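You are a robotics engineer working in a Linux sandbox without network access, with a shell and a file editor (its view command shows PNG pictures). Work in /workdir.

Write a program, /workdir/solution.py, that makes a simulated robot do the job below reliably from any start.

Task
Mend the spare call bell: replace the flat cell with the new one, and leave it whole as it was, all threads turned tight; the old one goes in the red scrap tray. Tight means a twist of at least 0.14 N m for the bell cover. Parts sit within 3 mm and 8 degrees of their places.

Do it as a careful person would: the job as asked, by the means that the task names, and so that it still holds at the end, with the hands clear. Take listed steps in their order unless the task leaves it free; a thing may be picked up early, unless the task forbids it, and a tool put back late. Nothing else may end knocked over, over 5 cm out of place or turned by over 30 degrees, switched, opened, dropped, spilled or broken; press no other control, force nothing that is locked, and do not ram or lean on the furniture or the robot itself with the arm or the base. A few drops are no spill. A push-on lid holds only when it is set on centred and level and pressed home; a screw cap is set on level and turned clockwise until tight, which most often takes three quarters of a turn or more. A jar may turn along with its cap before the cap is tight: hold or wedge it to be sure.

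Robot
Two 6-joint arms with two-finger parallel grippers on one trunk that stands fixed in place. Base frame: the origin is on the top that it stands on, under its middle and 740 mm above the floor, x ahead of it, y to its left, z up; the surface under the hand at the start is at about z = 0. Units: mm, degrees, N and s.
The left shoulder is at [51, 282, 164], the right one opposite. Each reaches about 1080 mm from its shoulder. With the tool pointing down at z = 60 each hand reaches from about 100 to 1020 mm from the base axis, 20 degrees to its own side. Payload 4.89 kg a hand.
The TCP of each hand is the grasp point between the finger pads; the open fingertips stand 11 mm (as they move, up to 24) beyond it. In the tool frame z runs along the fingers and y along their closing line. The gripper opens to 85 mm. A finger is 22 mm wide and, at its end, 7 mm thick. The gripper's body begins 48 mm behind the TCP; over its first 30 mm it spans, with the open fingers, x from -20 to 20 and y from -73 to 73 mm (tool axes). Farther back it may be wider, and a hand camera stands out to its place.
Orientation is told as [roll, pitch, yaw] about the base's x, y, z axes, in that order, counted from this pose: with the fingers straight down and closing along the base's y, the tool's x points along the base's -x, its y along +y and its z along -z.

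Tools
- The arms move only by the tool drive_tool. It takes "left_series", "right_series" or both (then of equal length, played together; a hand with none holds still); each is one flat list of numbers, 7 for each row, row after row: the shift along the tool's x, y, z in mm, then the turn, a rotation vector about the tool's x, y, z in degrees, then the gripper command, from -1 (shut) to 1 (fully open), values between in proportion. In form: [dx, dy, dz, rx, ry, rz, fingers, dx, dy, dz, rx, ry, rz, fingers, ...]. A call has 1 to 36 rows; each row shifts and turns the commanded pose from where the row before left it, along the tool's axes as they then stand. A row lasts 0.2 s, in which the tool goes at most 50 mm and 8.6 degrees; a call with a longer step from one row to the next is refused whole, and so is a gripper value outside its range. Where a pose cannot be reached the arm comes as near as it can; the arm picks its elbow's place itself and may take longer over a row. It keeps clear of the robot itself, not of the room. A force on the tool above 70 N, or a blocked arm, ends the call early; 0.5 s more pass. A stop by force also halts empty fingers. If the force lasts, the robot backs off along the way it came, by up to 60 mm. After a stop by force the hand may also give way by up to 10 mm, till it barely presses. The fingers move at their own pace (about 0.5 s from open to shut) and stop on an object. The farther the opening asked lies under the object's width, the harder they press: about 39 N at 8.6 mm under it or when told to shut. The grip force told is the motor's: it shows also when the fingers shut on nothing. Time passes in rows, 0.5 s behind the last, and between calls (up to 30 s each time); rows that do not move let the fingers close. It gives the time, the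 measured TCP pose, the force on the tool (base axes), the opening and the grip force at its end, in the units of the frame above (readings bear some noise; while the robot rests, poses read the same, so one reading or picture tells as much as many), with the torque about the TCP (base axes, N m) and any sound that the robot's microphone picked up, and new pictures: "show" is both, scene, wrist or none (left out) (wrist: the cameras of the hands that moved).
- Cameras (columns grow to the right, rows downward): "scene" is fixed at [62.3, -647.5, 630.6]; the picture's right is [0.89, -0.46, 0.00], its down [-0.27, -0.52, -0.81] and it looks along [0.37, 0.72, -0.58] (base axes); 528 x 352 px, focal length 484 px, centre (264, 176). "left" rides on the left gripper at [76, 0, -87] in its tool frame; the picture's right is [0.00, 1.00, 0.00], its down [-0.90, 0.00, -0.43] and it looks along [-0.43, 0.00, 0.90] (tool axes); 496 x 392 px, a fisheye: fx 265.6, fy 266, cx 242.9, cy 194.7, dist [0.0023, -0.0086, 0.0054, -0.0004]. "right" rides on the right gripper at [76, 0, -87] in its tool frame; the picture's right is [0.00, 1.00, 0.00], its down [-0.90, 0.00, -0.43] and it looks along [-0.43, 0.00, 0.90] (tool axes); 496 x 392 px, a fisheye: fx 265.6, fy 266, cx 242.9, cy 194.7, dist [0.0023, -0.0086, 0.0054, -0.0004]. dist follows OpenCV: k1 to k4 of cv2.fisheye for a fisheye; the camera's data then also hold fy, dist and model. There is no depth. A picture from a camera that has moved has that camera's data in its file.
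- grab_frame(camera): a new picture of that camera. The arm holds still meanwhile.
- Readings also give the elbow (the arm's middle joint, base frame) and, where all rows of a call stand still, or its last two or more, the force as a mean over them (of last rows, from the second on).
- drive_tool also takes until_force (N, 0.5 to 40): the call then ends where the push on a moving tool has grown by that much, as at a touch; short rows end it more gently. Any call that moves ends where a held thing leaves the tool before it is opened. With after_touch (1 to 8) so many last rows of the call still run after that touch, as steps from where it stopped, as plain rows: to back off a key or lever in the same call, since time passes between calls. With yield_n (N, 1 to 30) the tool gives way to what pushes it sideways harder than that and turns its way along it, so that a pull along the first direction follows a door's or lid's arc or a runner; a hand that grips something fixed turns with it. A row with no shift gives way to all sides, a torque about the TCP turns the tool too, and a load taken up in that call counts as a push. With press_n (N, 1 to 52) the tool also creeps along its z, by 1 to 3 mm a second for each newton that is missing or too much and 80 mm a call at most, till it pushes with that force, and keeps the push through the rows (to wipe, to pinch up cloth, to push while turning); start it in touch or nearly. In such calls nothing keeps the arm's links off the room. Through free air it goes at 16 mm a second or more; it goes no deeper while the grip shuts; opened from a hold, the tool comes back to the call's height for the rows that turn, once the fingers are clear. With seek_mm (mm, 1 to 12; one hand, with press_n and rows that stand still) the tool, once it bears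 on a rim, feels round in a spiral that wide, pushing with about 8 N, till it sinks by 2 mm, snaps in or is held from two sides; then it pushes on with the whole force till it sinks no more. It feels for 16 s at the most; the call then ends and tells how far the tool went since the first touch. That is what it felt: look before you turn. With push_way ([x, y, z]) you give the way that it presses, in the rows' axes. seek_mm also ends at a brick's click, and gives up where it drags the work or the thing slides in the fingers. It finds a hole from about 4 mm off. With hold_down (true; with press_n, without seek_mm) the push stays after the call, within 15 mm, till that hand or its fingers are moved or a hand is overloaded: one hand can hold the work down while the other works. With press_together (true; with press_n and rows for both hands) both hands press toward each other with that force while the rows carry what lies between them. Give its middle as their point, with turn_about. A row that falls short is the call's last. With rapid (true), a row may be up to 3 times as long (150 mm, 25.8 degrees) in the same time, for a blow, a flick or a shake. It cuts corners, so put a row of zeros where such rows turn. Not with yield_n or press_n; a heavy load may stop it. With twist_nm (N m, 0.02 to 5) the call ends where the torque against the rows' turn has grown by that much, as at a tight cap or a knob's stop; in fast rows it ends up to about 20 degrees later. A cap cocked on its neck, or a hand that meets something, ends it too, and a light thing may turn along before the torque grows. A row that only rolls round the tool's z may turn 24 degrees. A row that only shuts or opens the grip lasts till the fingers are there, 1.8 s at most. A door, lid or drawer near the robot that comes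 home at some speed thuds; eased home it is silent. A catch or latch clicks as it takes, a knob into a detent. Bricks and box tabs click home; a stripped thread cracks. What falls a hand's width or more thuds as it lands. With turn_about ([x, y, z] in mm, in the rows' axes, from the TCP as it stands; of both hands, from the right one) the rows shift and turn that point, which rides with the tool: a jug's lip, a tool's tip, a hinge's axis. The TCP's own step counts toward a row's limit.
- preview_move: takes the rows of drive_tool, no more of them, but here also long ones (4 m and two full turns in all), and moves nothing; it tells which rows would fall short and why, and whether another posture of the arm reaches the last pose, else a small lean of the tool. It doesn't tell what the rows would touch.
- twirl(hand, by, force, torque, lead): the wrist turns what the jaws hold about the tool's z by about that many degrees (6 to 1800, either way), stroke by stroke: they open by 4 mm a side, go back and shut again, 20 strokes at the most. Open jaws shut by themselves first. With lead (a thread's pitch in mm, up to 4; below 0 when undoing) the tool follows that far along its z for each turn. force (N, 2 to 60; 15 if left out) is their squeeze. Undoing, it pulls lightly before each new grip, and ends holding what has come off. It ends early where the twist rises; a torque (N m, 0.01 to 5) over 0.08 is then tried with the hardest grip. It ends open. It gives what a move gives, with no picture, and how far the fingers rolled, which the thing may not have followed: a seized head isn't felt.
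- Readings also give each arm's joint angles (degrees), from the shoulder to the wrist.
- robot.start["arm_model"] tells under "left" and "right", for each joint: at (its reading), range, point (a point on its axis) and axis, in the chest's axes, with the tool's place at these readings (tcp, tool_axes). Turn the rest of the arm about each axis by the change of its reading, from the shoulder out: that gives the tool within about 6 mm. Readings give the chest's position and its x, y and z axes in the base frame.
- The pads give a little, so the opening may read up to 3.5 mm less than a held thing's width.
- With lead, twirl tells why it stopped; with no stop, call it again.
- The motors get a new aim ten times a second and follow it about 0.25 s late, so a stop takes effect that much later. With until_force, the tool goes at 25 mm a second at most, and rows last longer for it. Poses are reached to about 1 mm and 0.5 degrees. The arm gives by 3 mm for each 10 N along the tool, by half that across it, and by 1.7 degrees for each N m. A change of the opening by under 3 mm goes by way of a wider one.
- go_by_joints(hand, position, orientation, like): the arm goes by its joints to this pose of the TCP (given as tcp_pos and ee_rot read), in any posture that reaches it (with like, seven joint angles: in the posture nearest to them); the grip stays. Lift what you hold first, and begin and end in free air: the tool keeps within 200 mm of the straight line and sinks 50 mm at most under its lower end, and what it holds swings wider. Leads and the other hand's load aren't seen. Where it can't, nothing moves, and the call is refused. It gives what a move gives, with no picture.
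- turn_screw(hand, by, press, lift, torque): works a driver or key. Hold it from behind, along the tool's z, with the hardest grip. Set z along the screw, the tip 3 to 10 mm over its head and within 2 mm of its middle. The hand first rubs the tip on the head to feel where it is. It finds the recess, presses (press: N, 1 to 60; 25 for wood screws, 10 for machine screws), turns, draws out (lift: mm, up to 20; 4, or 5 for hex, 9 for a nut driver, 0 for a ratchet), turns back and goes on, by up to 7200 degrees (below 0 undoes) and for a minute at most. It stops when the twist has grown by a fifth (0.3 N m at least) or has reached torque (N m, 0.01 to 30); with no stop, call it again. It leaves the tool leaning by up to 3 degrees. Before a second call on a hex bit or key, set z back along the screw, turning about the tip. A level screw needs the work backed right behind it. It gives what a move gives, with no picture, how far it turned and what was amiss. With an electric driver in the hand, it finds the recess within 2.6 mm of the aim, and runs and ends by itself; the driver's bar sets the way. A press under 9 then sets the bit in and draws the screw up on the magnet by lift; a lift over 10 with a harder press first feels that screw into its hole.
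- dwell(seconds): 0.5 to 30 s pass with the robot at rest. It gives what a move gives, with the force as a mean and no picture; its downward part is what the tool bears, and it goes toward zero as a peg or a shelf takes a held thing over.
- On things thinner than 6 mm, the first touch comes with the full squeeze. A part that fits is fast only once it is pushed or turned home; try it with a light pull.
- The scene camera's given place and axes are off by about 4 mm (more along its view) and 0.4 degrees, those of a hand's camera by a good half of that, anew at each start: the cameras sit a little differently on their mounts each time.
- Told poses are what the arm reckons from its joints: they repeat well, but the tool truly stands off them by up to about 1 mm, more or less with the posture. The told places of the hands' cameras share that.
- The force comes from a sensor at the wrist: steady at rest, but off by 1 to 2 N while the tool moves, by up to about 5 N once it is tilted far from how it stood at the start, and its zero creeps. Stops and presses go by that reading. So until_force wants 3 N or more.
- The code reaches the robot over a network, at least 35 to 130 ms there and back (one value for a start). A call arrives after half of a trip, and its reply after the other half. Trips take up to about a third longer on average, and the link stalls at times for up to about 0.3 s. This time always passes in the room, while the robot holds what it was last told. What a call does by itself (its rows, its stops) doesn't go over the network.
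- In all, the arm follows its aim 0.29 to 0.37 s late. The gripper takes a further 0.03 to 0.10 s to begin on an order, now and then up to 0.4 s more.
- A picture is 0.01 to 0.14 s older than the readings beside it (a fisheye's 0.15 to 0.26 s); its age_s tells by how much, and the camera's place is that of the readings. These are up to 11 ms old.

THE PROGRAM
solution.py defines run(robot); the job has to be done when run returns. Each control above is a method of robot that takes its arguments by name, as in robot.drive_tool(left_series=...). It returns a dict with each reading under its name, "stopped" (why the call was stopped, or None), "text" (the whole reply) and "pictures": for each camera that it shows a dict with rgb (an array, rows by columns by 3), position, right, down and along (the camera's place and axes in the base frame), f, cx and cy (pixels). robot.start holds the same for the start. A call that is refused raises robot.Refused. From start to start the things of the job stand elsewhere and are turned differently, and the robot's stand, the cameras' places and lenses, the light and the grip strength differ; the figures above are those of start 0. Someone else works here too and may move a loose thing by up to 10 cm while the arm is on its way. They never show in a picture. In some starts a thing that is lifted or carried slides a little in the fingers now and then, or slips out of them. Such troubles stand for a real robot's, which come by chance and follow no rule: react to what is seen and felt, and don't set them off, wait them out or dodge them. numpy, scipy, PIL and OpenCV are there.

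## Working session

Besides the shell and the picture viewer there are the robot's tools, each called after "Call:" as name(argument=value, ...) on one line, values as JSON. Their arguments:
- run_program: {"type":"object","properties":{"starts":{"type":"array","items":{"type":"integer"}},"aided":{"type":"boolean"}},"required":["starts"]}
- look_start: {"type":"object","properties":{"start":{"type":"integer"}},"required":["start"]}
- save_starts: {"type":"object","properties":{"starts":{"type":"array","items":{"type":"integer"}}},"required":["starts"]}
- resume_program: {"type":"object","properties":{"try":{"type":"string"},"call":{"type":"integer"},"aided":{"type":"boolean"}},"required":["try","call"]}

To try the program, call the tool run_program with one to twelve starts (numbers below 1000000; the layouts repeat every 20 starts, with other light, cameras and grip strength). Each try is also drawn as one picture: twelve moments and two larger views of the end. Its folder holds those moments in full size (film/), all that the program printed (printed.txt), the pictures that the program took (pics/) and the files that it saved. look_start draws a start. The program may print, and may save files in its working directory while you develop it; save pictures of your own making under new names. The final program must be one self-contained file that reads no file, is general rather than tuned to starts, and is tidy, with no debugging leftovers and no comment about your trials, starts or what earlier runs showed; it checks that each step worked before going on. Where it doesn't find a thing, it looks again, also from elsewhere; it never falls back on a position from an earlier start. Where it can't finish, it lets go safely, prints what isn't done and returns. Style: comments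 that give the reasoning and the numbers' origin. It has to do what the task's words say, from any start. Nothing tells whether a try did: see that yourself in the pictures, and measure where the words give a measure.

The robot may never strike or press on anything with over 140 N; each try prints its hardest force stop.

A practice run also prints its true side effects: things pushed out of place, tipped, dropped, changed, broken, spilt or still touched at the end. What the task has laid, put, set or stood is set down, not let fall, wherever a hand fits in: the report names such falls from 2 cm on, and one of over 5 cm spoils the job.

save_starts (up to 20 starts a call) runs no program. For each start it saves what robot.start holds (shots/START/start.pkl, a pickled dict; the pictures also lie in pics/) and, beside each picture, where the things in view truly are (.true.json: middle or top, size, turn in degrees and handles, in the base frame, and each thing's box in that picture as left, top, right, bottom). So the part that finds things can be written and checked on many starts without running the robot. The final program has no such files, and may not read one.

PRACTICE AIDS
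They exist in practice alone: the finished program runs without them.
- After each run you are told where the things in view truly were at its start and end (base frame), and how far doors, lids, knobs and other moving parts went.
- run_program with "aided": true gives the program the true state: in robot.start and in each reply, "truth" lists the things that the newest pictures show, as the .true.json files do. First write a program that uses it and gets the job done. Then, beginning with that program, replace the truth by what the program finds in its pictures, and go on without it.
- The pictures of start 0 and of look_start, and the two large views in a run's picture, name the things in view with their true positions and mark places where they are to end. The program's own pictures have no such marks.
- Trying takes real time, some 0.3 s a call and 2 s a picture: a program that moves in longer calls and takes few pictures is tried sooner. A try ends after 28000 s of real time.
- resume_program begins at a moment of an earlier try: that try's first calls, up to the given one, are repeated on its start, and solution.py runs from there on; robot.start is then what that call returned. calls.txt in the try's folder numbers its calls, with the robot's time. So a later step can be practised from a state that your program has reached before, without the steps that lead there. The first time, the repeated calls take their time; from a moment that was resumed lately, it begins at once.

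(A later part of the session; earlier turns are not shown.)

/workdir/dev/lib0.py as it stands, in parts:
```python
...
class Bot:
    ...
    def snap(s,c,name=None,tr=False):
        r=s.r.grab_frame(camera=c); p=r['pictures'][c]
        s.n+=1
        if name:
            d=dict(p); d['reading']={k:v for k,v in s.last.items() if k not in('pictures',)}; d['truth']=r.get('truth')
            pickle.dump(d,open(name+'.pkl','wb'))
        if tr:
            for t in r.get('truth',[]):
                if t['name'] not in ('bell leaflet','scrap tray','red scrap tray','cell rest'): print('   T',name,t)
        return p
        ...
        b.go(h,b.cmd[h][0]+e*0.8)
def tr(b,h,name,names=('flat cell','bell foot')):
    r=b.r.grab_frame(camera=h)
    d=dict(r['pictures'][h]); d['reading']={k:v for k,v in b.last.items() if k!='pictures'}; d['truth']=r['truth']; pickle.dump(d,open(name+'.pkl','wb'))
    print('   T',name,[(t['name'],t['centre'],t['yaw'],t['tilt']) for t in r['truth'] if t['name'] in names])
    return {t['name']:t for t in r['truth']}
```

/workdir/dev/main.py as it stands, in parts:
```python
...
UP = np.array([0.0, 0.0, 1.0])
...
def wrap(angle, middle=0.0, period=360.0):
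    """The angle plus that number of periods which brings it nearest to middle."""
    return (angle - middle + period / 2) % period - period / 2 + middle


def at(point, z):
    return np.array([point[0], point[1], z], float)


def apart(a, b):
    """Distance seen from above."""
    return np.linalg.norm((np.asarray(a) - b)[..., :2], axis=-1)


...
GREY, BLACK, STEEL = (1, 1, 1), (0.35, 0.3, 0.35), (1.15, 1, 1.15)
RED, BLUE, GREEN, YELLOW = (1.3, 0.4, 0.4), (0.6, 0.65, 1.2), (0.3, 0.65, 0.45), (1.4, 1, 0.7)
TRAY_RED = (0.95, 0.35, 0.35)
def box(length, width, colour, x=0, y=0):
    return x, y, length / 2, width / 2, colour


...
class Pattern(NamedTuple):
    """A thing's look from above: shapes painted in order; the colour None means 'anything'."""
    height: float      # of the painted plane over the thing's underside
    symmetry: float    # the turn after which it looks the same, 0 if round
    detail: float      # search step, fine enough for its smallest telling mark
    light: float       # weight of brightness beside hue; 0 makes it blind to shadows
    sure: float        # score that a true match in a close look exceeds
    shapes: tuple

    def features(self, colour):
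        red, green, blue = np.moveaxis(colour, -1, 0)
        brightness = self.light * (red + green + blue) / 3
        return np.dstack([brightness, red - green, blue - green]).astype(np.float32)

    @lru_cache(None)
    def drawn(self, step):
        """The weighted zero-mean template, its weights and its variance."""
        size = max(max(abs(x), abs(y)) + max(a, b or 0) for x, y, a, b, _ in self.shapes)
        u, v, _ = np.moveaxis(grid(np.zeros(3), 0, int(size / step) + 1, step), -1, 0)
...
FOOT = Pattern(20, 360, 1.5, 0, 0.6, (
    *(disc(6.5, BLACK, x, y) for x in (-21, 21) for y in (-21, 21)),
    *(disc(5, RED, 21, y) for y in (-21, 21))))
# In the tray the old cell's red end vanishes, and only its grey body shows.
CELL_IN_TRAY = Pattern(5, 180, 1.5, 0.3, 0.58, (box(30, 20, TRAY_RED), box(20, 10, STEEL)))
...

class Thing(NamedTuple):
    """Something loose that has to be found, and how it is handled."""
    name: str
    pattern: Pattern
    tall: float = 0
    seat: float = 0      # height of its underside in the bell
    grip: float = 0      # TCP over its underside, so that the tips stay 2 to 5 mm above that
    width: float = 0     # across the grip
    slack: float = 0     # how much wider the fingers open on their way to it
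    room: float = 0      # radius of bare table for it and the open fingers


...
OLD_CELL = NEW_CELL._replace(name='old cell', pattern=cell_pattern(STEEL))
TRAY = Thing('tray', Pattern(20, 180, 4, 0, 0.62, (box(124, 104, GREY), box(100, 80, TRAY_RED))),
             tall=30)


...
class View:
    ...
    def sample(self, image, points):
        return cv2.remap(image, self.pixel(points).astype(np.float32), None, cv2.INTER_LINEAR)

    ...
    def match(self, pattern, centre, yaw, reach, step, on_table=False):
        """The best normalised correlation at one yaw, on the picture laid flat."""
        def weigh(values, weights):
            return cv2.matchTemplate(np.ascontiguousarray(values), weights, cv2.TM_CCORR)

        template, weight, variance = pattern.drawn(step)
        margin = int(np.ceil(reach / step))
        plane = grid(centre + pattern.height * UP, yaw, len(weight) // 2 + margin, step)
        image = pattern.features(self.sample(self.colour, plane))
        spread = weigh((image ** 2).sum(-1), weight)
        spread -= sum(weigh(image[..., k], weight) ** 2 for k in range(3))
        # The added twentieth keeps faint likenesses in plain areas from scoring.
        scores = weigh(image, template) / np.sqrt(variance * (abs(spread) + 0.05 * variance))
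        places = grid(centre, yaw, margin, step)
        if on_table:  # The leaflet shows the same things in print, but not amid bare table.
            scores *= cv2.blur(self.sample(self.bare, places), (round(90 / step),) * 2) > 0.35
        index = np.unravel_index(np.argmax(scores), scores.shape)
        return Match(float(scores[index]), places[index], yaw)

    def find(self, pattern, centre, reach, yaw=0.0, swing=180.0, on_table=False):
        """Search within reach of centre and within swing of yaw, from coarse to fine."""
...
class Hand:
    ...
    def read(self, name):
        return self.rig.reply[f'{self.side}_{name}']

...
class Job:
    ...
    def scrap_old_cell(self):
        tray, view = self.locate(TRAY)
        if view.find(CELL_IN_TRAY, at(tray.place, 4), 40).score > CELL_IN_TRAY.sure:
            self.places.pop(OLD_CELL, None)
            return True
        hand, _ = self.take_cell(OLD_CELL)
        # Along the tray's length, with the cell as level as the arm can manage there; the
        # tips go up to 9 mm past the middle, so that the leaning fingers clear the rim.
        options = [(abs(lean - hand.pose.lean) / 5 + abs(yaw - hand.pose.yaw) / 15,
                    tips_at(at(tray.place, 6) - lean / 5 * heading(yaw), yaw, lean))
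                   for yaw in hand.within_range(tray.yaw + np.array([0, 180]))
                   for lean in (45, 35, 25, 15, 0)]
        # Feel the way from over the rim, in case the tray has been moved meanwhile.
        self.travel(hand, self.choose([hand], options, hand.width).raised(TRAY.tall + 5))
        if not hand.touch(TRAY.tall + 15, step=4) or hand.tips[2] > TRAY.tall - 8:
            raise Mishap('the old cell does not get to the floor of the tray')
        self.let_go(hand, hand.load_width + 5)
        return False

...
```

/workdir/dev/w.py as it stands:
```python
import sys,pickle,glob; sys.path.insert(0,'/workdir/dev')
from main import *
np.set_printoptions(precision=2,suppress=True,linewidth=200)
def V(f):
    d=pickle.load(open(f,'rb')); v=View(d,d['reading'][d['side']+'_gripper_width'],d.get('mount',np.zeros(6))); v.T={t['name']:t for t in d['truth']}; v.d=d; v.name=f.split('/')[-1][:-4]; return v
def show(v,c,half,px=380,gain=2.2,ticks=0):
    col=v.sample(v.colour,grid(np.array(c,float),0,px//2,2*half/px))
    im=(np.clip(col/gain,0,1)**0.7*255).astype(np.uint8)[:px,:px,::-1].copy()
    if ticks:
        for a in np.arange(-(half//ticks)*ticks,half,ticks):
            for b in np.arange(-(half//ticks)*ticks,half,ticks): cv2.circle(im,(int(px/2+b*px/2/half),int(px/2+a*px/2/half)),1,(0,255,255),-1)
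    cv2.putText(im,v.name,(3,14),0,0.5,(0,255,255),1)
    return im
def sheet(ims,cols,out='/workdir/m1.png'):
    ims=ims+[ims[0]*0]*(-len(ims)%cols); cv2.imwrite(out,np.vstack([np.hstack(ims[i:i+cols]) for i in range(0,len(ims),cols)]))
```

View /workdir/m1.png

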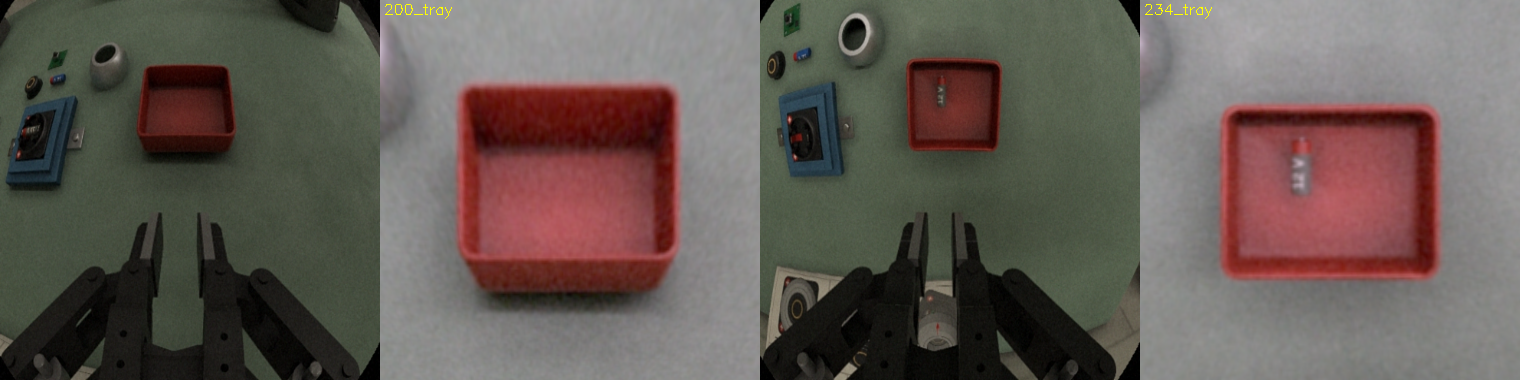

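```bash
cd /workdir; cp dev/main.py dev/main_v3.py; python - <<'EOF'
p='dev/main.py'; s=open(p).read()
def rep(a,b):
    global s
    assert s.count(a)==1,(s.count(a),a); s=s.replace(a,b)
rep('''    shapes: tuple

''','''    shapes: tuple
    walls: float = 0   # how far walls of the same colour go down from that plane

''')
rep('''        image = pattern.features(self.sample(self.colour, plane))
''','''        image = pattern.features(self.sample(self.colour, plane))
        if pattern.walls:  # Seen aslant they widen the outline, but to opposite sides at
            # rim and foot.
            below = self.sample(self.colour, plane - pattern.walls * UP)
            image = np.minimum(image, pattern.features(below))
''')
rep('''TRAY = Thing('tray', Pattern(20, 180, 4, 0, 0.62, (box(124, 104, GREY), box(100, 80, TRAY_RED))),
             tall=30)
''','''TRAY = Thing('tray', Pattern(30, 180, 4, 0, 0.62, (
    box(120, 100, GREY), box(96, 76, TRAY_RED)), walls=30), tall=30)
''')
open(p,'w').write(s)
EOF
cat > /tmp/t.py <<'EOF'
import sys; sys.path.insert(0,'/workdir/dev')
from w import *
old=Pattern(20, 180, 4, 0, 0.62, (box(124, 104, GREY), box(100, 80, TRAY_RED)))
for f in sorted(glob.glob('runs/0[23]*/*tray.pkl'))[-60:]:
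    v=V(f); t=v.T.get('red scrap tray')
    if not t: continue
    out=[]
    for P in (old,TRAY.pattern):
        m=v.find(P,at(t['top'],0)+[7,-5,0],45); out+=[round(m.score,2),(m.place-t['top'])[:2].round(0),round(wrap(m.yaw-t['yaw'],0,180))]
    c=v.find(CELL_IN_TRAY, at(m.place, 4), 40).score
    print(f[5:],round(v.d['reading'][v.d['side']+'_ee_rot'][1]),*out,'cell',round(c,2))
EOF
python /tmp/t.py
```

```text
021_start11/102_tray.pkl 45 0.46 [-7. 19.] -89 0.41 [1. 6.] 0 cell 0.46
021_start11/104_intray.pkl 45 0.55 [-6. 20.] -90 0.48 [-2. 16.] -90 cell 0.47
021_start18/103_tray.pkl 45 0.47 [-7. 20.] 90 0.38 [-7. 18.] 90 cell 0.47
021_start18/105_intray.pkl 45 0.56 [-7. 20.] -90 0.48 [-5. 16.] -90 cell 0.45
023_start40/166_tray.pkl 0 0.78 [-0. -2.] 0 0.83 [ 2. -2.] 0 cell 0.52
023_start40/189_tray.pkl 45 0.7 [2. 7.] -1 0.81 [2. 4.] -1 cell 0.48
023_start40/197_tray.pkl 0 0.75 [-1. -2.] 0 0.81 [ 2. -1.] 0 cell 0.74
025_start41/187_tray.pkl 0 0.83 [ 1. -1.] 0 0.85 [ 3. -1.] 0 cell 0.51
025_start41/218_tray.pkl 0 0.78 [1. 9.] 0 0.8 [3. 9.] 1 cell 0.41
025_start41/228_tray.pkl 0 0.8 [ 0. -1.] -1 0.83 [ 3. -1.] 0 cell 0.7
027_start41/167_tray.pkl 0 0.81 [ 1. -1.] 0 0.85 [ 3. -1.] 0 cell 0.52
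027_start41/194_tray.pkl 0 0.83 [ 1. -1.] 0 0.85 [ 3. -1.] 0 cell 0.53
027_start41/227_tray.pkl 0 0.81 [ 1. -1.] 0 0.84 [ 3. -1.] 0 cell 0.72
028_start47/164_tray.pkl 25 0.78 [0. 3.] 0 0.84 [ 1. -1.] 0 cell 0.48
028_start47/197_tray.pkl 25 0.77 [0. 3.] 0 0.84 [1. 0.] 0 cell 0.47
028_start47/229_tray.pkl 25 0.73 [0. 3.] 0 0.82 [1. 0.] 0 cell 0.77
028_start51/167_tray.pkl 0 0.78 [ 0. -2.] -1 0.83 [ 2. -2.] 0 cell 0.51
028_start51/196_tray.pkl 25 0.81 [ 1. -1.] 0 0.76 [ 2. -5.] -1 cell 0.76
028_start52/174_tray.pkl 0 0.78 [ 0. -1.] -1 0.82 [ 3. -2.] 0 cell 0.52
028_start52/205_tray.pkl 0 0.76 [ 0. -1.] -1 0.8 [ 2. -2.] 0 cell 0.74
028_start57/171_tray.pkl 0 0.78 [ 0. -1.] -1 0.81 [ 2. -2.] 0 cell 0.49
028_start57/201_tray.pkl 0 0.81 [ 1. -4.] -1 0.83 [ 2. -5.] 0 cell 0.79
028_start58/173_tray.pkl 0 0.76 [ 2. -1.] -1 0.79 [ 4. -2.] 0 cell 0.47
028_start58/206_tray.pkl 25 0.79 [3. 1.] 0 0.78 [ 3. -3.] -1 cell 0.77
029_start42/194_tray.pkl 25 0.75 [1. 3.] 0 0.85 [2. 2.] 0 cell 0.47
029_start42/227_tray.pkl 25 0.72 [1. 3.] 0 0.83 [2. 2.] 0 cell 0.76
029_start43/203_tray.pkl 0 0.78 [ 1. -2.] -1 0.81 [ 3. -3.] 0 cell 0.51
029_start43/245_tray.pkl 0 0.75 [ 1. -2.] -1 0.79 [ 3. -3.] 0 cell 0.73
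029_start44/192_tray.pkl 0 0.78 [ 1. -2.] -1 0.81 [ 3. -2.] 0 cell 0.52
029_start44/229_tray.pkl 0 0.76 [ 0. -2.] -1 0.8 [ 3. -3.] 0 cell 0.74
029_start45/205_tray.pkl 0 0.79 [ 0. -2.] -1 0.82 [ 3. -2.] 0 cell 0.49
029_start45/241_tray.pkl 0 0.76 [ 1. -2.] -1 0.8 [ 4. -2.] 0 cell 0.75
029_start46/200_tray.pkl 0 0.83 [-0. -3.] 0 0.85 [ 2. -4.] 0 cell 0.48
029_start46/233_tray.pkl 0 0.79 [-0. -5.] 0 0.81 [ 2. -6.] 0 cell 0.78
029_start48/190_tray.pkl 25 0.71 [-3. -3.] 0 0.82 [-1. -2.] 0 cell 0.48
029_start48/220_tray.pkl 25 0.7 [-3. -2.] 0 0.81 [-1. -2.] 0 cell 0.47
029_start48/255_tray.pkl 25 0.67 [ -1. -13.] -89 0.78 [-1. -2.] 0 cell 0.62
029_start49/199_tray.pkl 0 0.79 [ 1. -1.] -1 0.83 [ 3. -2.] 0 cell 0.53
029_start49/231_tray.pkl 0 0.79 [ 1. -1.] -1 0.82 [ 3. -2.] 0 cell 0.51
029_start49/276_tray.pkl 0 0.8 [ 1. -0.] -1 0.83 [ 3. -1.] 0 cell 0.53
029_start49/312_tray.pkl 0 0.77 [ 1. -1.] -1 0.81 [ 3. -2.] 0 cell 0.75
030_start50/188_tray.pkl 25 0.81 [1. 1.] 0 0.79 [ 2. -4.] 0 cell 0.47
030_start50/223_tray.pkl 25 0.79 [1. 0.] 0 0.77 [ 3. -4.] -1 cell 0.77
030_start53/200_tray.pkl 25 0.71 [ -2. -13.] -89 0.82 [-2. -2.] 0 cell 0.47
030_start53/235_tray.pkl 25 0.69 [ -2. -12.] -89 0.8 [-2. -2.] 0 cell 0.72
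030_start55/185_tray.pkl 25 0.76 [1. 2.] 0 0.85 [3. 1.] 0 cell 0.47
030_start55/219_tray.pkl 25 0.73 [2. 3.] 0 0.83 [3. 2.] 0 cell 0.77
030_start56/196_tray.pkl 0 0.78 [ 1. -1.] -1 0.82 [ 3. -1.] 0 cell 0.51
030_start56/235_tray.pkl 0 0.75 [ 1. -1.] -1 0.8 [ 3. -1.] 0 cell 0.74
030_start59/202_tray.pkl 0 0.8 [-0. -1.] 0 0.84 [ 3. -1.] 1 cell 0.51
030_start59/240_tray.pkl 0 0.76 [-0. -1.] -1 0.79 [ 2. -2.] 0 cell 0.74
031_start60/188_tray.pkl 25 0.75 [-2. -2.] 0 0.82 [-1. -2.] 1 cell 0.5
031_start60/235_tray.pkl 25 0.73 [-2.  1.] 0 0.78 [ 1. -2.] 0 cell 0.69
031_start73/200_tray.pkl 45 0.73 [ -2. -13.] -89 0.81 [-2. -2.] 0 cell 0.49
031_start73/234_tray.pkl 0 0.79 [ 1. -1.] 0 0.82 [ 2. -2.] 0 cell 0.76
031_start74/238_tray.pkl 0 0.81 [ 1. -1.] 0 0.84 [ 3. -1.] 0 cell 0.47
031_start74/276_tray.pkl 0 0.79 [ 1. -1.] 0 0.82 [ 3. -1.] 0 cell 0.78
031_start94/256_tray.pkl 0 0.82 [ 0. -2.] 0 0.85 [ 1. -2.] 0 cell 0.44
031_start94/298_tray.pkl 0 0.81 [ 0. -2.] 0 0.83 [ 2. -2.] 0 cell 0.81
```

```bash
cd /workdir; sed -i 's/box(120, 100, GREY), box(96, 76, TRAY_RED))/box(124, 104, GREY), box(100, 80, TRAY_RED))/' dev/main.py
cat > /tmp/t.py <<'EOF'
import sys; sys.path.insert(0,'/workdir/dev')
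from w import *
ims=[];R=[]
for f in sorted(glob.glob('runs/0[23]*/*tray.pkl'))[-56:]:
    v=V(f); t=v.T.get('red scrap tray')
    if not t: continue
    m=v.find(TRAY.pattern,at(t['top'],0)+[7,-5,0],45)
    c=[v.find(CELL_IN_TRAY, at(m.place, 4), r).score for r in (40,33,28)]
    fc=v.T.get('flat cell'); inn=bool(fc and apart(fc['centre'],t['top'])<50)
    R.append([inn,m.score,*(m.place-t['top'])[:2],wrap(m.yaw-t['yaw'],0,180),*c])
    if inn and c[0]<0.71: ims.append(show(v,[*t['top'][:2],9],60,300))
R=np.array(R)
for k in (0,1): r=R[R[:,0]==k]; print(k,len(r)); print(r.min(0)); print(np.median(r,0)); print(r.max(0))
sheet(ims,4)
EOF
python /tmp/t.py
```

```text
0 31
[ 0.    0.78 -2.36 -5.66 -0.22  0.42  0.4   0.3 ]
[ 0.    0.84  0.13 -0.36 -0.22  0.49  0.47  0.37]
[ 0.    0.89  2.45 11.    0.22  0.53  0.5   0.48]
1 25
[ 1.    0.52 -1.8  -8.16 -0.67  0.45  0.38  0.38]
[ 1.    0.82  0.11 -0.36 -0.22  0.75  0.75  0.75]
[1.   0.89 2.45 4.17 0.22 0.81 0.81 0.81]
```

View /workdir/m1.png

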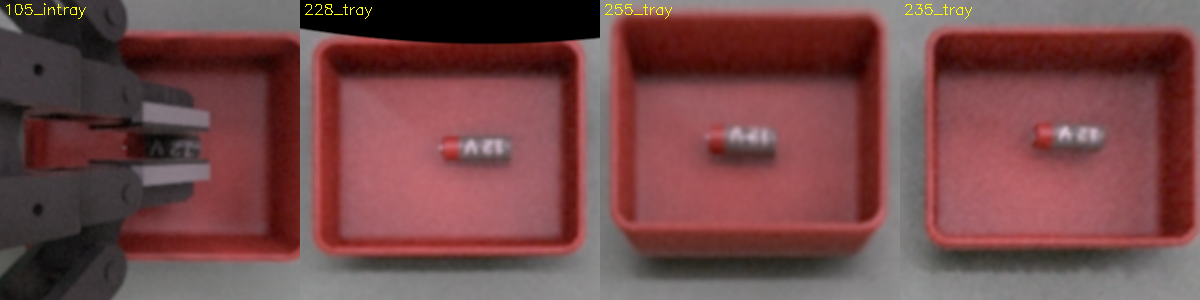

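```bash
cd /workdir; cat > /tmp/t.py <<'EOF'
import sys; sys.path.insert(0,'/workdir/dev')
from w import *
P=[CELL_IN_TRAY, CELL_IN_TRAY._replace(light=0),
 Pattern(5,180,1.5,0,0.5,(box(36,22,TRAY_RED),box(20,10,STEEL))),
 Pattern(5,360,1.5,0,0.5,(box(40,22,TRAY_RED),box(27.5,10,STEEL),box(7,10,RED,10.25))),
 Pattern(5,360,1.5,0,0.5,(box(38,20,TRAY_RED),box(27.5,10,STEEL),box(7,10,(1.1,.35,.35),10.25))),
 Pattern(5,360,1.5,0,0.5,(box(38,20,TRAY_RED),box(27.5,10,(1,1,1)),box(7,10,(1.1,.35,.35),10.25))),
 ]
R=[]
for f in sorted(glob.glob('runs/0[23]*/*_tray.pkl'))[-54:]:
    v=V(f); t=v.T.get('red scrap tray')
    if not t: continue
    m=v.find(TRAY.pattern,at(t['top'],0)+[7,-5,0],45)
    c=[v.find(p, at(m.place, 4), 40).score for p in P]
    fc=v.T.get('flat cell'); inn=bool(fc and apart(fc['centre'],t['top'])<50)
    R.append([inn,*c])
R=np.array(R)
for k in (0,1): r=R[R[:,0]==k]; print(k,len(r)); print(r.min(0)); print(np.median(r,0)); print(r.max(0))
EOF
python /tmp/t.py
```

```text
0 30
[0.   0.42 0.55 0.45 0.45 0.46 0.48]
[0.   0.49 0.63 0.58 0.47 0.51 0.54]
[0.   0.53 0.67 0.6  0.57 0.61 0.62]
1 24
[1.   0.63 0.68 0.7  0.73 0.73 0.74]
[1.   0.75 0.79 0.79 0.82 0.82 0.82]
[1.   0.81 0.84 0.85 0.86 0.87 0.88]
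```

```bash
cd /workdir; python - <<'EOF'
p='dev/main.py'; s=open(p).read()
def rep(a,b):
    global s
    assert s.count(a)==1,(s.count(a),a); s=s.replace(a,b)
def between(a,b,new):
    global s
    i=s.index(a); j=s.index(b,i); s=s[:i]+new+s[j:]
between('''# In the tray the old cell's red end vanishes''','''class Thing(''','''

def cell_pattern(body, around=GREY):
    """A cell's yaw points to its red plus end."""
    return Pattern(5, 360, 1.5, 0, 0.66,
                   (box(38, 20, around), box(27.5, 10, body), box(7, 10, RED, 10.25)))


CELL_IN_TRAY = cell_pattern(STEEL, TRAY_RED)._replace(sure=0.62)


''')
rep('''        if view.find(CELL_IN_TRAY, at(tray.place, 4), 40).score > CELL_IN_TRAY.sure:
            self.places.pop(OLD_CELL, None)
            return True
''','''        if (apart(self.places[OLD_CELL], self.bell) > 50
                and view.find(CELL_IN_TRAY, at(tray.place, 4), 40).score > CELL_IN_TRAY.sure):
            return True
''')
rep('''        if pattern.walls:  # Seen aslant they widen the outline, but to opposite sides at
            # rim and foot.
''','''        if pattern.walls:  # Seen aslant they widen the outline, to opposite sides at rim and foot.
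''')
open(p,'w').write(s)
EOF
awk 'length>100' dev/main.py; sed -i 's/^P=\[CELL_IN_TRAY,.*/P=[CELL_IN_TRAY]; Q=[/' /tmp/t.py; python /tmp/t.py; sed -n 150,165p dev/main.py
```

```text
0 30
[0.  0.5]
[0.  0.5]
[0.   0.59]
1 24
[1.   0.74]
[1.   0.83]
[1.   0.86]
        weight = (paint[..., 3] / paint[..., 3].sum()).astype(np.float32)
        template = self.features(paint[..., :3] / np.maximum(paint[..., 3:], 1e-6))
        template -= np.tensordot(weight, template, 2)
        weighted = template * weight[..., None]
        return weighted, weight, float((weighted * template).sum())


NEST = Pattern(16, 90, 3, 0, 0.5, (box(120, 120, GREY), box(96, 96, BLUE), box(56, 56, GREY)))
# The foot is told by its two red plus marks; its yaw points to them.
FOOT = Pattern(20, 360, 1.5, 0, 0.6, (
    *(disc(6.5, BLACK, x, y) for x in (-21, 21) for y in (-21, 21)),
    *(disc(5, RED, 21, y) for y in (-21, 21))))


def cell_pattern(body, around=GREY):
    """A cell's yaw points to its red plus end."""
```

```bash
cd /workdir; sed -i 's/cell_pattern(STEEL, TRAY_RED)._replace(sure=0.62)/cell_pattern(STEEL, TRAY_RED)/' dev/main.py; cat dev/main.py dev/hook.py > solution.py; python -c "import solution"; rm -f log.txt
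```

```text
(no output)
```

Call:
run_program(starts=[61,62,63,64,65,66,67,68,69,70,71,72], aided=true)

```text
start 61: the program ran to its end; ended at 618 s after 376 calls; force stops 0; side effects: none; picture: runs/032_start61/film.png
truly, at the start (base frame, mm): bell key middle [255.0, -100.0, 49.0], turned -90.0 degrees; new cell middle [389.0, -158.0, 5.0], turned 157.0 degrees; bell cover middle [255.0, -100.0, 34.0], turned -90.0 degrees; bell leaflet middle [556.0, -163.0, 133.0], turned -91.0 degrees; cell rest middle [235.0, -260.0, 5.0], turned -90.0 degrees
truly, at the end (base frame, mm): bell key middle [255.0, -101.0, 49.0], turned -84.0 degrees; bell cover middle [255.0, -100.0, 34.0], turned -88.0 degrees; flat cell middle [235.0, 95.0, 9.0], turned -91.0 degrees; red scrap tray top [236.0, 99.0, 4.0], turned -90.0 degrees; cell rest middle [235.0, -260.0, 5.0], turned -90.0 degrees; bell leaflet middle [556.0, -163.0, 133.0], turned -91.0 degrees
The bell has its new cell and is closed tight; the old cell is in the tray.

start 62: the program ran to its end; ended at 626 s after 438 calls; force stops 0; side effects: none; picture: runs/032_start62/film.png
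truly, at the start (base frame, mm): bell key middle [355.0, 0.0, 49.0], turned -90.0 degrees; new cell middle [264.0, -110.0, 5.0], turned 40.0 degrees; bell cover middle [355.0, 0.0, 34.0], turned -90.0 degrees; red scrap tray top [335.0, 200.0, 4.0], turned -90.0 degrees; bell leaflet middle [545.0, 8.0, 133.0], turned -99.0 degrees; scrap tray middle [335.0, 200.0, 15.0], turned -90.0 degrees; bell foot middle [355.0, 0.0, 24.0], turned -90.0 degrees; cell rest middle [335.0, -160.0, 5.0], turned -90.0 degrees
truly, at the end (base frame, mm): bell key middle [355.0, -1.0, 49.0], turned -94.0 degrees; new cell middle [355.0, -1.0, 25.0], turned -89.0 degrees; bell cover middle [355.0, 0.0, 34.0], turned -91.0 degrees; flat cell middle [337.0, 209.0, 9.0], turned -94.0 degrees; red scrap tray top [335.0, 200.0, 4.0], turned -90.0 degrees; scrap tray middle [335.0, 200.0, 15.0], turned -90.0 degrees
mishap 238 the new cell is no longer where it lay
The bell has its new cell and is closed tight; the old cell is in the tray.

start 63: the program ran to its end; ended at 555 s after 362 calls; force stops 0; side effects: none; picture: runs/032_start63/film.png
truly, at the start (base frame, mm): bell key middle [355.0, -100.0, 49.0], turned -90.0 degrees; new cell middle [272.0, -27.0, 5.0], turned 52.0 degrees; bell cover middle [355.0, -100.0, 34.0], turned -90.0 degrees; red scrap tray top [335.0, 100.0, 4.0], turned -90.0 degrees; bell leaflet middle [613.0, -153.0, 133.0], turned -74.0 degrees; cell rest middle [335.0, -260.0, 5.0], turned -90.0 degrees; scrap tray middle [335.0, 100.0, 15.0], turned -90.0 degrees; bell foot middle [355.0, -100.0, 24.0], turned -90.0 degrees
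truly, at the end (base frame, mm): bell key middle [356.0, -100.0, 49.0], turned -86.0 degrees; bell cover middle [355.0, -100.0, 34.0], turned -91.0 degrees; flat cell middle [334.0, 91.0, 9.0], turned -93.0 degrees; red scrap tray top [335.0, 100.0, 4.0], turned -90.0 degrees; cell rest middle [335.0, -260.0, 5.0], turned -90.0 degrees
The bell has its new cell and is closed tight; the old cell is in the tray.

start 64: the program ran to its end; ended at 625 s after 418 calls; force stops 0; side effects: none; picture: runs/032_start64/film.png
truly, at the start (base frame, mm): bell key middle [305.0, -50.0, 49.0], turned -90.0 degrees; new cell middle [194.0, -61.0, 5.0], turned 63.0 degrees; bell cover middle [305.0, -50.0, 34.0], turned -90.0 degrees; red scrap tray top [285.0, 150.0, 4.0], turned -90.0 degrees; bell leaflet middle [561.0, -22.0, 133.0], turned -77.0 degrees; cell rest middle [285.0, -210.0, 5.0], turned -90.0 degrees; scrap tray middle [285.0, 150.0, 15.0], turned -90.0 degrees; bell foot middle [305.0, -50.0, 24.0], turned -90.0 degrees
truly, at the end (base frame, mm): bell key middle [305.0, -51.0, 49.0], turned -83.0 degrees; bell cover middle [305.0, -50.0, 34.0], turned -89.0 degrees; flat cell middle [285.0, 142.0, 9.0], turned -92.0 degrees; red scrap tray top [286.0, 148.0, 4.0], turned -90.0 degrees
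mishap 323 the switch board did not lie where it could be taken exactly
The bell has its new cell and is closed tight; the old cell is in the tray.

start 65: the program ran to its end; ended at 696 s after 450 calls; force stops 0; side effects: none; picture: runs/032_start65/film.png
truly, at the start (base frame, mm): bell key middle [255.0, -50.0, 49.0], turned -90.0 degrees; new cell middle [103.0, -99.0, 5.0], turned 143.0 degrees; bell cover middle [255.0, -50.0, 34.0], turned -90.0 degrees; red scrap tray top [235.0, 150.0, 4.0], turned -90.0 degrees; bell leaflet middle [454.0, 84.0, 133.0], turned -84.0 degrees; cell rest middle [235.0, -210.0, 5.0], turned -90.0 degrees; scrap tray middle [235.0, 150.0, 15.0], turned -90.0 degrees; bell foot middle [255.0, -50.0, 24.0], turned -90.0 degrees
truly, at the end (base frame, mm): bell key middle [255.0, -50.0, 49.0], turned -85.0 degrees; bell cover middle [255.0, -50.0, 34.0], turned -87.0 degrees; flat cell middle [236.0, 149.0, 9.0], turned -96.0 degrees; red scrap tray top [236.0, 148.0, 4.0], turned -90.0 degrees
mishap 308 the switch board slipped from the fingers
mishap 355 the switch board did not lie where it could be taken exactly
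The bell has its new cell and is closed tight; the old cell is in the tray.

start 66: the program ran to its end; ended at 558 s after 358 calls; force stops 0; side effects: none; picture: runs/032_start66/film.png
truly, at the start (base frame, mm): bell key middle [355.0, 0.0, 49.0], turned -90.0 degrees; new cell middle [280.0, -102.0, 5.0], turned -94.0 degrees; bell cover middle [355.0, 0.0, 34.0], turned -90.0 degrees; red scrap tray top [335.0, 200.0, 4.0], turned -90.0 degrees; bell leaflet middle [575.0, -49.0, 133.0], turned -78.0 degrees; cell rest middle [335.0, -160.0, 5.0], turned -90.0 degrees; bell foot middle [355.0, 0.0, 24.0], turned -90.0 degrees; scrap tray middle [335.0, 200.0, 15.0], turned -90.0 degrees
truly, at the end (base frame, mm): bell key middle [355.0, 0.0, 49.0], turned -81.0 degrees; new cell middle [355.0, -1.0, 25.0], turned -89.0 degrees; bell cover middle [355.0, 0.0, 34.0], turned -86.0 degrees; flat cell middle [336.0, 209.0, 9.0], turned -95.0 degrees; red scrap tray top [335.0, 200.0, 4.0], turned -90.0 degrees; scrap tray middle [335.0, 200.0, 15.0], turned -90.0 degrees
The bell has its new cell and is closed tight; the old cell is in the tray.

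start 67: the program ran to its end; ended at 570 s after 360 calls; force stops 0; side effects: none; picture: runs/032_start67/film.png
truly, at the start (base frame, mm): bell key middle [355.0, 50.0, 49.0], turned -90.0 degrees; new cell middle [269.0, -172.0, 5.0], turned -158.0 degrees; bell cover middle [355.0, 50.0, 34.0], turned -90.0 degrees; red scrap tray top [335.0, 250.0, 4.0], turned -90.0 degrees; bell leaflet middle [535.0, 106.0, 133.0], turned -101.0 degrees; cell rest middle [335.0, -110.0, 5.0], turned -90.0 degrees; bell foot middle [355.0, 50.0, 24.0], turned -90.0 degrees; scrap tray middle [335.0, 250.0, 15.0], turned -90.0 degrees
truly, at the end (base frame, mm): bell key middle [355.0, 51.0, 49.0], turned -86.0 degrees; bell cover middle [355.0, 50.0, 34.0], turned -89.0 degrees; flat cell middle [339.0, 259.0, 9.0], turned -94.0 degrees; red scrap tray top [335.0, 250.0, 4.0], turned -90.0 degrees; scrap tray middle [335.0, 250.0, 15.0], turned -90.0 degrees
The bell has its new cell and is closed tight; the old cell is in the tray.

start 68: the program ran to its end; ended at 616 s after 403 calls; force stops 0; side effects: none; picture: runs/032_start68/film.png
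truly, at the start (base frame, mm): bell key middle [355.0, 100.0, 49.0], turned -90.0 degrees; new cell middle [266.0, 162.0, 5.0], turned -102.0 degrees; bell cover middle [355.0, 100.0, 34.0], turned -90.0 degrees; red scrap tray top [335.0, 300.0, 4.0], turned -90.0 degrees; bell leaflet middle [551.0, 61.0, 133.0], turned -106.0 degrees; bell foot middle [355.0, 100.0, 24.0], turned -90.0 degrees; cell rest middle [335.0, -60.0, 5.0], turned -90.0 degrees; scrap tray middle [335.0, 300.0, 15.0], turned -90.0 degrees
truly, at the end (base frame, mm): bell key middle [355.0, 100.0, 49.0], turned -90.0 degrees; new cell middle [355.0, 99.0, 25.0], turned -89.0 degrees; bell cover middle [355.0, 100.0, 34.0], turned -89.0 degrees; flat cell middle [334.0, 309.0, 9.0], turned -93.0 degrees; red scrap tray top [335.0, 300.0, 4.0], turned -90.0 degrees; scrap tray middle [335.0, 300.0, 15.0], turned -90.0 degrees
mishap 214 the old cell slipped from the fingers
The bell has its new cell and is closed tight; the old cell is in the tray.

start 69: the program ran to its end; ended at 569 s after 386 calls; force stops 0; side effects: none; picture: runs/032_start69/film.png
truly, at the start (base frame, mm): bell key middle [255.0, -50.0, 49.0], turned -90.0 degrees; new cell middle [418.0, -202.0, 5.0], turned -92.0 degrees; bell cover middle [255.0, -50.0, 34.0], turned -90.0 degrees; red scrap tray top [235.0, 150.0, 4.0], turned -90.0 degrees; bell leaflet middle [481.0, 65.0, 133.0], turned -83.0 degrees; bell foot middle [255.0, -50.0, 24.0], turned -90.0 degrees; scrap tray middle [235.0, 150.0, 15.0], turned -90.0 degrees
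truly, at the end (base frame, mm): bell key middle [255.0, -49.0, 49.0], turned -90.0 degrees; bell cover middle [255.0, -50.0, 34.0], turned -87.0 degrees; flat cell middle [233.0, 149.0, 9.0], turned -91.0 degrees; red scrap tray top [236.0, 149.0, 4.0], turned -90.0 degrees
The bell has its new cell and is closed tight; the old cell is in the tray.

start 70: the program ran to its end; ended at 518 s after 354 calls; force stops 0; side effects: none; picture: runs/032_start70/film.png
truly, at the start (base frame, mm): bell key middle [355.0, 50.0, 49.0], turned -90.0 degrees; new cell middle [210.0, 45.0, 5.0], turned -108.0 degrees; bell cover middle [355.0, 50.0, 34.0], turned -90.0 degrees; red scrap tray top [335.0, 250.0, 4.0], turned -90.0 degrees; bell leaflet middle [599.0, 15.0, 133.0], turned -79.0 degrees; bell foot middle [355.0, 50.0, 24.0], turned -90.0 degrees; cell rest middle [335.0, -110.0, 5.0], turned -90.0 degrees; scrap tray middle [335.0, 250.0, 15.0], turned -90.0 degrees
truly, at the end (base frame, mm): switch board middle [315.0, -41.0, 7.0], turned -89.0 degrees; bell key middle [266.0, 107.0, 7.0], turned -89.0 degrees; new cell middle [351.0, 50.0, 31.0], turned -90.0 degrees; bell cover middle [255.0, -25.0, 14.0], turned -90.0 degrees; flat cell middle [335.0, 260.0, 9.0], turned -94.0 degrees; red scrap tray top [335.0, 250.0, 4.0], turned -90.0 degrees; scrap tray middle [335.0, 250.0, 15.0], turned -90.0 degrees
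mishap 270 the foot is not to be seen in its nest
mishap 280 the foot is not to be seen in its nest
mishap 290 the foot is not to be seen in its nest
mishap 300 the foot is not to be seen in its nest
mishap 310 the foot is not to be seen in its nest
mishap 320 the foot is not to be seen in its nest
mishap 330 the foot is not to be seen in its nest
mishap 340 the foot is not to be seen in its nest
mishap 350 the foot is not to be seen in its nest
mishap 352 the foot is not to be seen in its nest
Could not fit the new cell: the foot is not to be seen in its nest.
Not done: fit the new cell; put the switch board back; put the key back; screw the cover tight.

start 71: the program ran to its end; ended at 611 s after 411 calls; force stops 0; side effects: none; picture: runs/032_start71/film.png
truly, at the start (base frame, mm): bell key middle [355.0, 50.0, 49.0], turned -90.0 degrees; new cell middle [444.0, -174.0, 5.0], turned -100.0 degrees; bell cover middle [355.0, 50.0, 34.0], turned -90.0 degrees; red scrap tray top [335.0, 250.0, 4.0], turned -90.0 degrees; bell leaflet middle [552.0, 174.0, 133.0], turned -102.0 degrees; cell rest middle [335.0, -110.0, 5.0], turned -90.0 degrees; scrap tray middle [335.0, 250.0, 15.0], turned -90.0 degrees; bell foot middle [355.0, 50.0, 24.0], turned -90.0 degrees
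truly, at the end (base frame, mm): bell key middle [355.0, 49.0, 49.0], turned -89.0 degrees; new cell middle [355.0, 49.0, 25.0], turned -90.0 degrees; bell cover middle [355.0, 50.0, 34.0], turned -88.0 degrees; flat cell middle [334.0, 259.0, 9.0], turned -94.0 degrees; red scrap tray top [335.0, 250.0, 4.0], turned -90.0 degrees; scrap tray middle [335.0, 250.0, 15.0], turned -90.0 degrees; bell leaflet middle [552.0, 174.0, 133.0], turned -102.0 degrees
mishap 348 the key did not lie where it could be taken exactly
The bell has its new cell and is closed tight; the old cell is in the tray.

start 72: the program ran to its end; ended at 557 s after 380 calls; force stops 0; side effects: none; picture: runs/032_start72/film.png
truly, at the start (base frame, mm): bell key middle [305.0, -50.0, 49.0], turned -90.0 degrees; new cell middle [316.0, -109.0, 9.0], turned -172.0 degrees; bell cover middle [305.0, -50.0, 34.0], turned -90.0 degrees; red scrap tray top [285.0, 150.0, 4.0], turned -90.0 degrees; bell leaflet middle [551.0, -88.0, 133.0], turned -83.0 degrees; cell rest middle [285.0, -210.0, 5.0], turned -90.0 degrees; scrap tray middle [285.0, 150.0, 15.0], turned -90.0 degrees
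truly, at the end (base frame, mm): bell key middle [305.0, -50.0, 49.0], turned -89.0 degrees; bell cover middle [305.0, -50.0, 34.0], turned -88.0 degrees; flat cell middle [284.0, 144.0, 9.0], turned -91.0 degrees; red scrap tray top [286.0, 148.0, 4.0], turned -90.0 degrees
The bell has its new cell and is closed tight; the old cell is in the tray.
```

```bash
cd /workdir; sed -n '/== fit the new/,$p' runs/032_start70/log.txt | cut -c1-170 | head -60; for r in runs/032*; do echo $r $(grep -E "T bell key" $r/log.txt | sed -E 's/.*key \[([0-9]+)\.0, (-?[0-9]+)\.0, ([0-9]+)\.0\] /z\3:/'); done
```

```text
  == fit the new cell
237 334.4 drive r [307.2, 51.5, 85.3] [-0.4, 0.2, 0.1] F [0.8, 0.2, 0.8] w 14.4 0.1 []
238 335.3 drive r [307.2, 51.6, 85.2] [-0.4, 0.2, 0.1] F [0.9, 0.4, 0.8] w 14.4 0.0 []
  see new cell 0.9 [256.4, 51.6, 0.0] -90.67
239 337.2 drive r [307.2, 51.5, 85.2] [0.0, -0.2, 0.1] F [1.0, 0.0, 0.1] w 56.4 0.0 []
241 341.2 drive r [353.8, 41.2, 76.7] [0.1, 45.3, -90.0] F [0.1, -2.3, -1.5] w 56.4 0.0 []
242 342.1 drive r [353.8, 41.2, 76.7] [0.1, 45.3, -89.9] F [0.0, -2.4, -1.3] w 56.4 0.0 []
  see foot 0.85 [353.7, 51.5, 0.0] 270.0
243 344.0 drive r [353.8, 41.2, 76.7] [0.1, 45.3, -89.9] F [0.0, -2.3, -1.4] w 24.4 0.1 []
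245 345.8 drive r [257.0, 41.8, 55.5] [0.2, 45.3, -89.9] F [0.3, -2.5, -1.5] w 24.4 0.0 []
246 346.7 drive r [257.1, 41.8, 55.5] [0.1, 45.3, -89.9] F [0.5, -2.6, -1.8] w 24.4 0.1 []
  see new cell 0.89 [256.3, 52.5, 0.0] -90.22
247 348.4 drive r [256.5, 42.6, 33.7] [0.1, 44.6, -90.0] F [0.2, -2.3, -1.5] w 24.4 0.1 []
248 350.4 drive r [256.5, 42.5, 24.3] [0.1, 44.6, -90.0] F [0.3, -1.9, -0.9] w 24.4 0.0 ["stopped in row 7 (right hand): the force on the tool changed by as much as was a
  touch r None tips [256.5, 51.6, -0.6] tcp 24.3
249 351.3 drive r [256.1, 43.0, 28.0] [-0.4, 44.9, -90.8] F [0.1, -2.6, -2.4] w 24.4 0.1 []
250 352.7 drive r [256.1, 43.0, 27.9] [-0.4, 44.9, -90.8] F [0.2, -2.4, -2.0] w 10.0 43.8 []
252 355.2 drive r [353.7, 42.2, 67.1] [-0.1, 45.3, -90.4] F [0.3, -2.7, -1.8] w 10.0 43.6 []
253 356.1 drive r [353.6, 42.2, 67.1] [-0.1, 45.3, -90.4] F [-0.1, -2.4, -1.8] w 10.0 43.5 []
    T new cell [353.0, 49.0, 45.0] -91.0 10
254 357.2 drive r [353.4, 42.1, 61.2] [0.4, 44.9, -89.6] F [0.6, -2.4, -1.9] w 10.0 44.0 []
255 359.7 drive r [353.6, 41.9, 50.5] [0.6, 45.1, -89.3] F [1.2, -2.3, -1.5] w 10.0 44.0 ["stopped in row 9 (right hand): the force on the tool changed by as much as was 
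  touch r new cell tips [353.5, 51.5, 25.4] tcp 50.5
256 360.9 drive r [353.3, 43.8, 61.8] [-0.3, 44.5, -90.0] F [0.5, -2.8, -3.2] w 10.0 43.4 []
257 362.0 drive r [353.8, 43.0, 61.6] [-0.2, 44.5, -90.4] F [0.1, -2.1, -2.8] w 10.0 44.3 []
258 363.8 drive r [353.8, 43.2, 55.9] [-0.2, 44.5, -90.5] F [0.6, -2.6, -2.3] w 10.0 44.3 ["stopped in row 6 (right hand): the force on the tool changed by as much as was
  touch r new cell tips [353.9, 52.5, 30.7] tcp 55.9
259 364.7 drive r [353.8, 41.8, 61.1] [-0.2, 45.3, -89.9] F [0.4, -2.3, -3.3] w 10.0 43.9 []
260 366.9 drive r [354.0, 41.8, 53.3] [-0.2, 45.4, -89.9] F [0.8, -2.3, -0.9] w 10.0 43.7 ["stopped in row 8 (right hand): the force on the tool changed by as much as was
  touch r new cell tips [354.0, 51.5, 28.3] tcp 53.3
261 368.5 drive r [353.9, 41.5, 53.7] [-0.3, 45.4, -90.0] F [0.2, -3.0, -0.3] w 15.6 0.2 []
262 369.6 drive r [353.4, 41.6, 78.9] [-0.2, 45.3, -89.9] F [0.2, -2.3, -2.8] w 15.6 0.0 []
  == fit the new cell
265 374.4 drive r [403.5, 51.1, 94.2] [-0.3, 0.0, 0.1] F [0.3, -0.3, 0.2] w 15.6 0.0 []
266 375.4 drive r [403.4, 51.1, 94.2] [-0.3, -0.1, 0.1] F [0.3, -0.3, -0.1] w 15.6 0.1 []
    T new cell [351.0, 50.0, 31.0] -90.0 10
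    T bell foot [350.0, 50.0, 27.0] -89.0 7
  see new cell 0.88 [350.8, 50.3, 19.5] -89.33
267 377.2 drive r [403.4, 51.1, 94.2] [-0.3, -0.1, 0.1] F [0.6, -0.1, 0.0] w 55.6 0.1 []
269 381.8 drive r [354.0, 41.2, 77.6] [-0.3, 45.0, -90.1] F [0.6, -2.6, -2.1] w 55.6 0.1 []
270 382.7 drive r [354.0, 41.1, 77.5] [-0.4, 45.0, -90.1] F [0.3, -2.4, -2.0] w 55.6 0.0 []
  MISHAP the foot is not to be seen in its nest
271 383.9 drive r [354.0, 41.1, 77.5] [-0.3, 45.0, -90.6] F [0.1, -2.2, -2.2] w 61.6 0.1 []
272 384.8 drive r [353.5, 16.9, 101.6] [-0.2, 45.2, -90.6] F [0.4, -2.1, -2.7] w 61.6 0.1 []
  == fit the new cell
275 389.4 drive r [401.3, 50.2, 94.2] [-0.1, 0.0, -0.4] F [0.1, -0.1, 0.0] w 61.6 0.1 []
276 390.4 drive r [401.3, 50.2, 94.3] [-0.1, 0.0, -0.4] F [0.1, -0.5, 0.1] w 61.6 0.0 []
  see new cell 0.89 [350.8, 50.3, 19.5] -89.78
277 392.2 drive r [401.2, 50.2, 94.3] [-0.1, 0.0, -0.4] F [0.0, -0.3, 0.2] w 55.6 0.1 []
279 396.8 drive r [354.1, 41.6, 77.1] [0.1, 45.2, -90.0] F [0.2, -2.6, -2.1] w 55.6 0.2 []
280 397.7 drive r [354.1, 41.5, 77.1] [0.1, 45.2, -89.9] F [0.2, -2.4, -1.8] w 55.6 0.0 []
  MISHAP the foot is not to be seen in its nest
281 399.6 drive r [354.1, 41.5, 77.1] [0.1, 45.2, -89.9] F [0.1, -2.5, -2.0] w 61.6 0.0 []
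282 400.5 drive r [353.8, 17.2, 101.4] [0.2, 45.3, -89.9] F [0.5, -1.7, -2.4] w 61.6 0.0 []
  == fit the new cell
285 405.1 drive r [400.7, 50.8, 94.4] [-0.1, 0.2, 0.1] F [0.1, -0.2, 0.3] w 61.6 0.0 []
286 406.1 drive r [400.6, 50.8, 94.5] [-0.1, 0.1, 0.1] F [0.6, -0.1, 0.2] w 61.6 0.1 []
  see new cell 0.89 [350.7, 50.5, 19.5] -89.78
287 408.1 drive r [400.6, 50.8, 94.4] [-0.1, 0.1, 0.1] F [0.3, 0.0, 0.4] w 55.6 0.1 []
289 412.6 drive r [354.4, 41.2, 77.5] [0.1, 44.7, -89.9] F [0.2, -2.2, -2.0] w 55.6 0.1 []
runs/032_start61 z7:-87.0 0 z49:-84.0 0
runs/032_start62 z7:-90.0 0 z49:-90.0 0
runs/032_start63 z7:-88.0 0 z49:-88.0 0
runs/032_start64 z7:-88.0 0 z49:-87.0 0
runs/032_start65 z7:-88.0 0 z49:-88.0 0
runs/032_start66 z49:-85.0 0 z7:-85.0 0 z49:-85.0 0
runs/032_start67 z7:-87.0 0 z49:-87.0 0 z49:-86.0 0
runs/032_start68 z7:-88.0 0 z49:-88.0 0 z49:-90.0 0
runs/032_start69 z7:-87.0 0 z49:-86.0 0 z49:-90.0 0
runs/032_start70 z7:-89.0 0
runs/032_start71 z7:-90.0 0 z7:-89.0 0 z7:-89.0 0 z49:-89.0 0
runs/032_start72 z7:-89.0 0 z49:-89.0 0
```

```bash
cd /workdir; for r in runs/029* runs/03*; do echo ${r#runs/} $(sed -n '/== fit the new/,/== put the switch/p' $r/log.txt | grep -E "touch|T new cell|T bell foot" | sed -E 's/.*touch . (None|new cell) tips \[[^,]*, [^,]*, ([^]]*)\].*/t:\2/; s/.*T new cell \[[^,]*, [^,]*, ([0-9]*)\.0\] .*/c\1/; s/.*T bell foot.*/FOOT/'); done
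```

```text
029_start42 t:-0.1 c44 t:31.8 t:27.4 c29 t:28.8 c25
029_start43 t:-0.1 c45 c30 t:29.2 c25
029_start44 t:0.0 c44 t:27.2 c29 t:29.0 c25
029_start45 t:0.1 c44 c29 c25
029_start46 t:0.1 c44 t:27.4 c28 t:29.5 c25
029_start48 t:-0.2 c44 t:27.8 c29 t:28.9 c25
029_start49 t:-0.1 c43 t:27.6 c29 t:29.1 c25
029_start54
030_start50 t:-0.0 c44 t:27.1 c29 t:28.9 c25
030_start53 t:-0.1 c44 t:27.0 c29 t:29.0 c25
030_start54
030_start55 t:-0.6 c44 t:26.4 c29 t:28.6 c25
030_start56 t:-0.5 c43 t:27.8 c29 t:28.6 c25
030_start59 t:-0.1 c44 t:27.7 c29 t:28.8 c25
031_start60 t:-0.3 c44 t:27.9 c29 t:29.0 c25
031_start73 t:0.3 c43 t:26.5 c28 t:29.3 c25
031_start74 t:-0.4 c44 t:26.9 c29 t:28.5 c25
031_start94 t:0.1 c44 t:26.7 c29 t:29.0 c25
032_start61 t:0.1 c43 t:26.7 c28 t:29.0 c25
032_start62 c5 t:1.2 c5 t:0.1 c45 t:26.5 c29 t:29.1 c25
032_start63 t:-0.4 c44 t:27.2 c28 t:28.7 c25
032_start64 t:-0.5 c44 t:26.8 c29 t:28.6 c25
032_start65 t:-0.1 c44 t:26.6 c29 t:28.7 c25
032_start66 t:-0.5 c44 t:26.8 c28 t:28.5 c25
032_start67 t:0.2 c44 t:26.5 c29 t:29.0 c25
032_start68 t:0.1 c44 t:27.3 c28 t:29.1 c25
032_start69 t:-0.2 c44 t:26.8 c28 t:29.3 c25
032_start70 t:-0.6 c45 t:25.4 t:30.7 t:28.3 c31 FOOT
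032_start71 t:-0.5 c45 t:31.5 t:26.6 c29 t:28.7 c25
032_start72 t:-0.1 c45 t:26.1 c28 t:28.9 c25
```

```bash
cd /workdir; cat > /tmp/t.py <<'EOF'
import sys; sys.path.insert(0,'/workdir/dev')
from w import *
ims=[]
for f in ['242_look_into_bay','253_fit_new_cell','266_new','270_look_into_bay']:
    v=V(f'runs/032_start70/{f}.pkl'); ims.append(show(v,[354,51,22],50,380,1.6,10)); print(v.find(FOOT,np.array([354,51,0.]),15,-90,20))
sheet(ims,4)
EOF
python /tmp/t.py; grep -n bell runs/032_start70/log.txt | head -3
```

```text
Match(score=0.8503565192222595, place=array([353.62,  51.56,   0.  ]), yaw=-90.0)
Match(score=0.43402060866355896, place=array([366.1 ,  63.59,   0.  ]), yaw=-107.33333333333333)
Match(score=0.8756639957427979, place=array([348.71,  49.99,   0.  ]), yaw=-87.77777777777777)
Match(score=0.8182597756385803, place=array([348.18,  51.17,   0.  ]), yaw=-88.66666666666667)
1:  == find the bell
31:  bell right [354.2, 50.9, 0.0] 270.0 [-0.8, -2.2, 2.2, 0.3, -0.2, 0.0] [208.6, 46.2, 0.0] [334.4, 253.0, 0.0]
117:    T bell cover [355.0, 51.0, 54.0] -1.0 0
```

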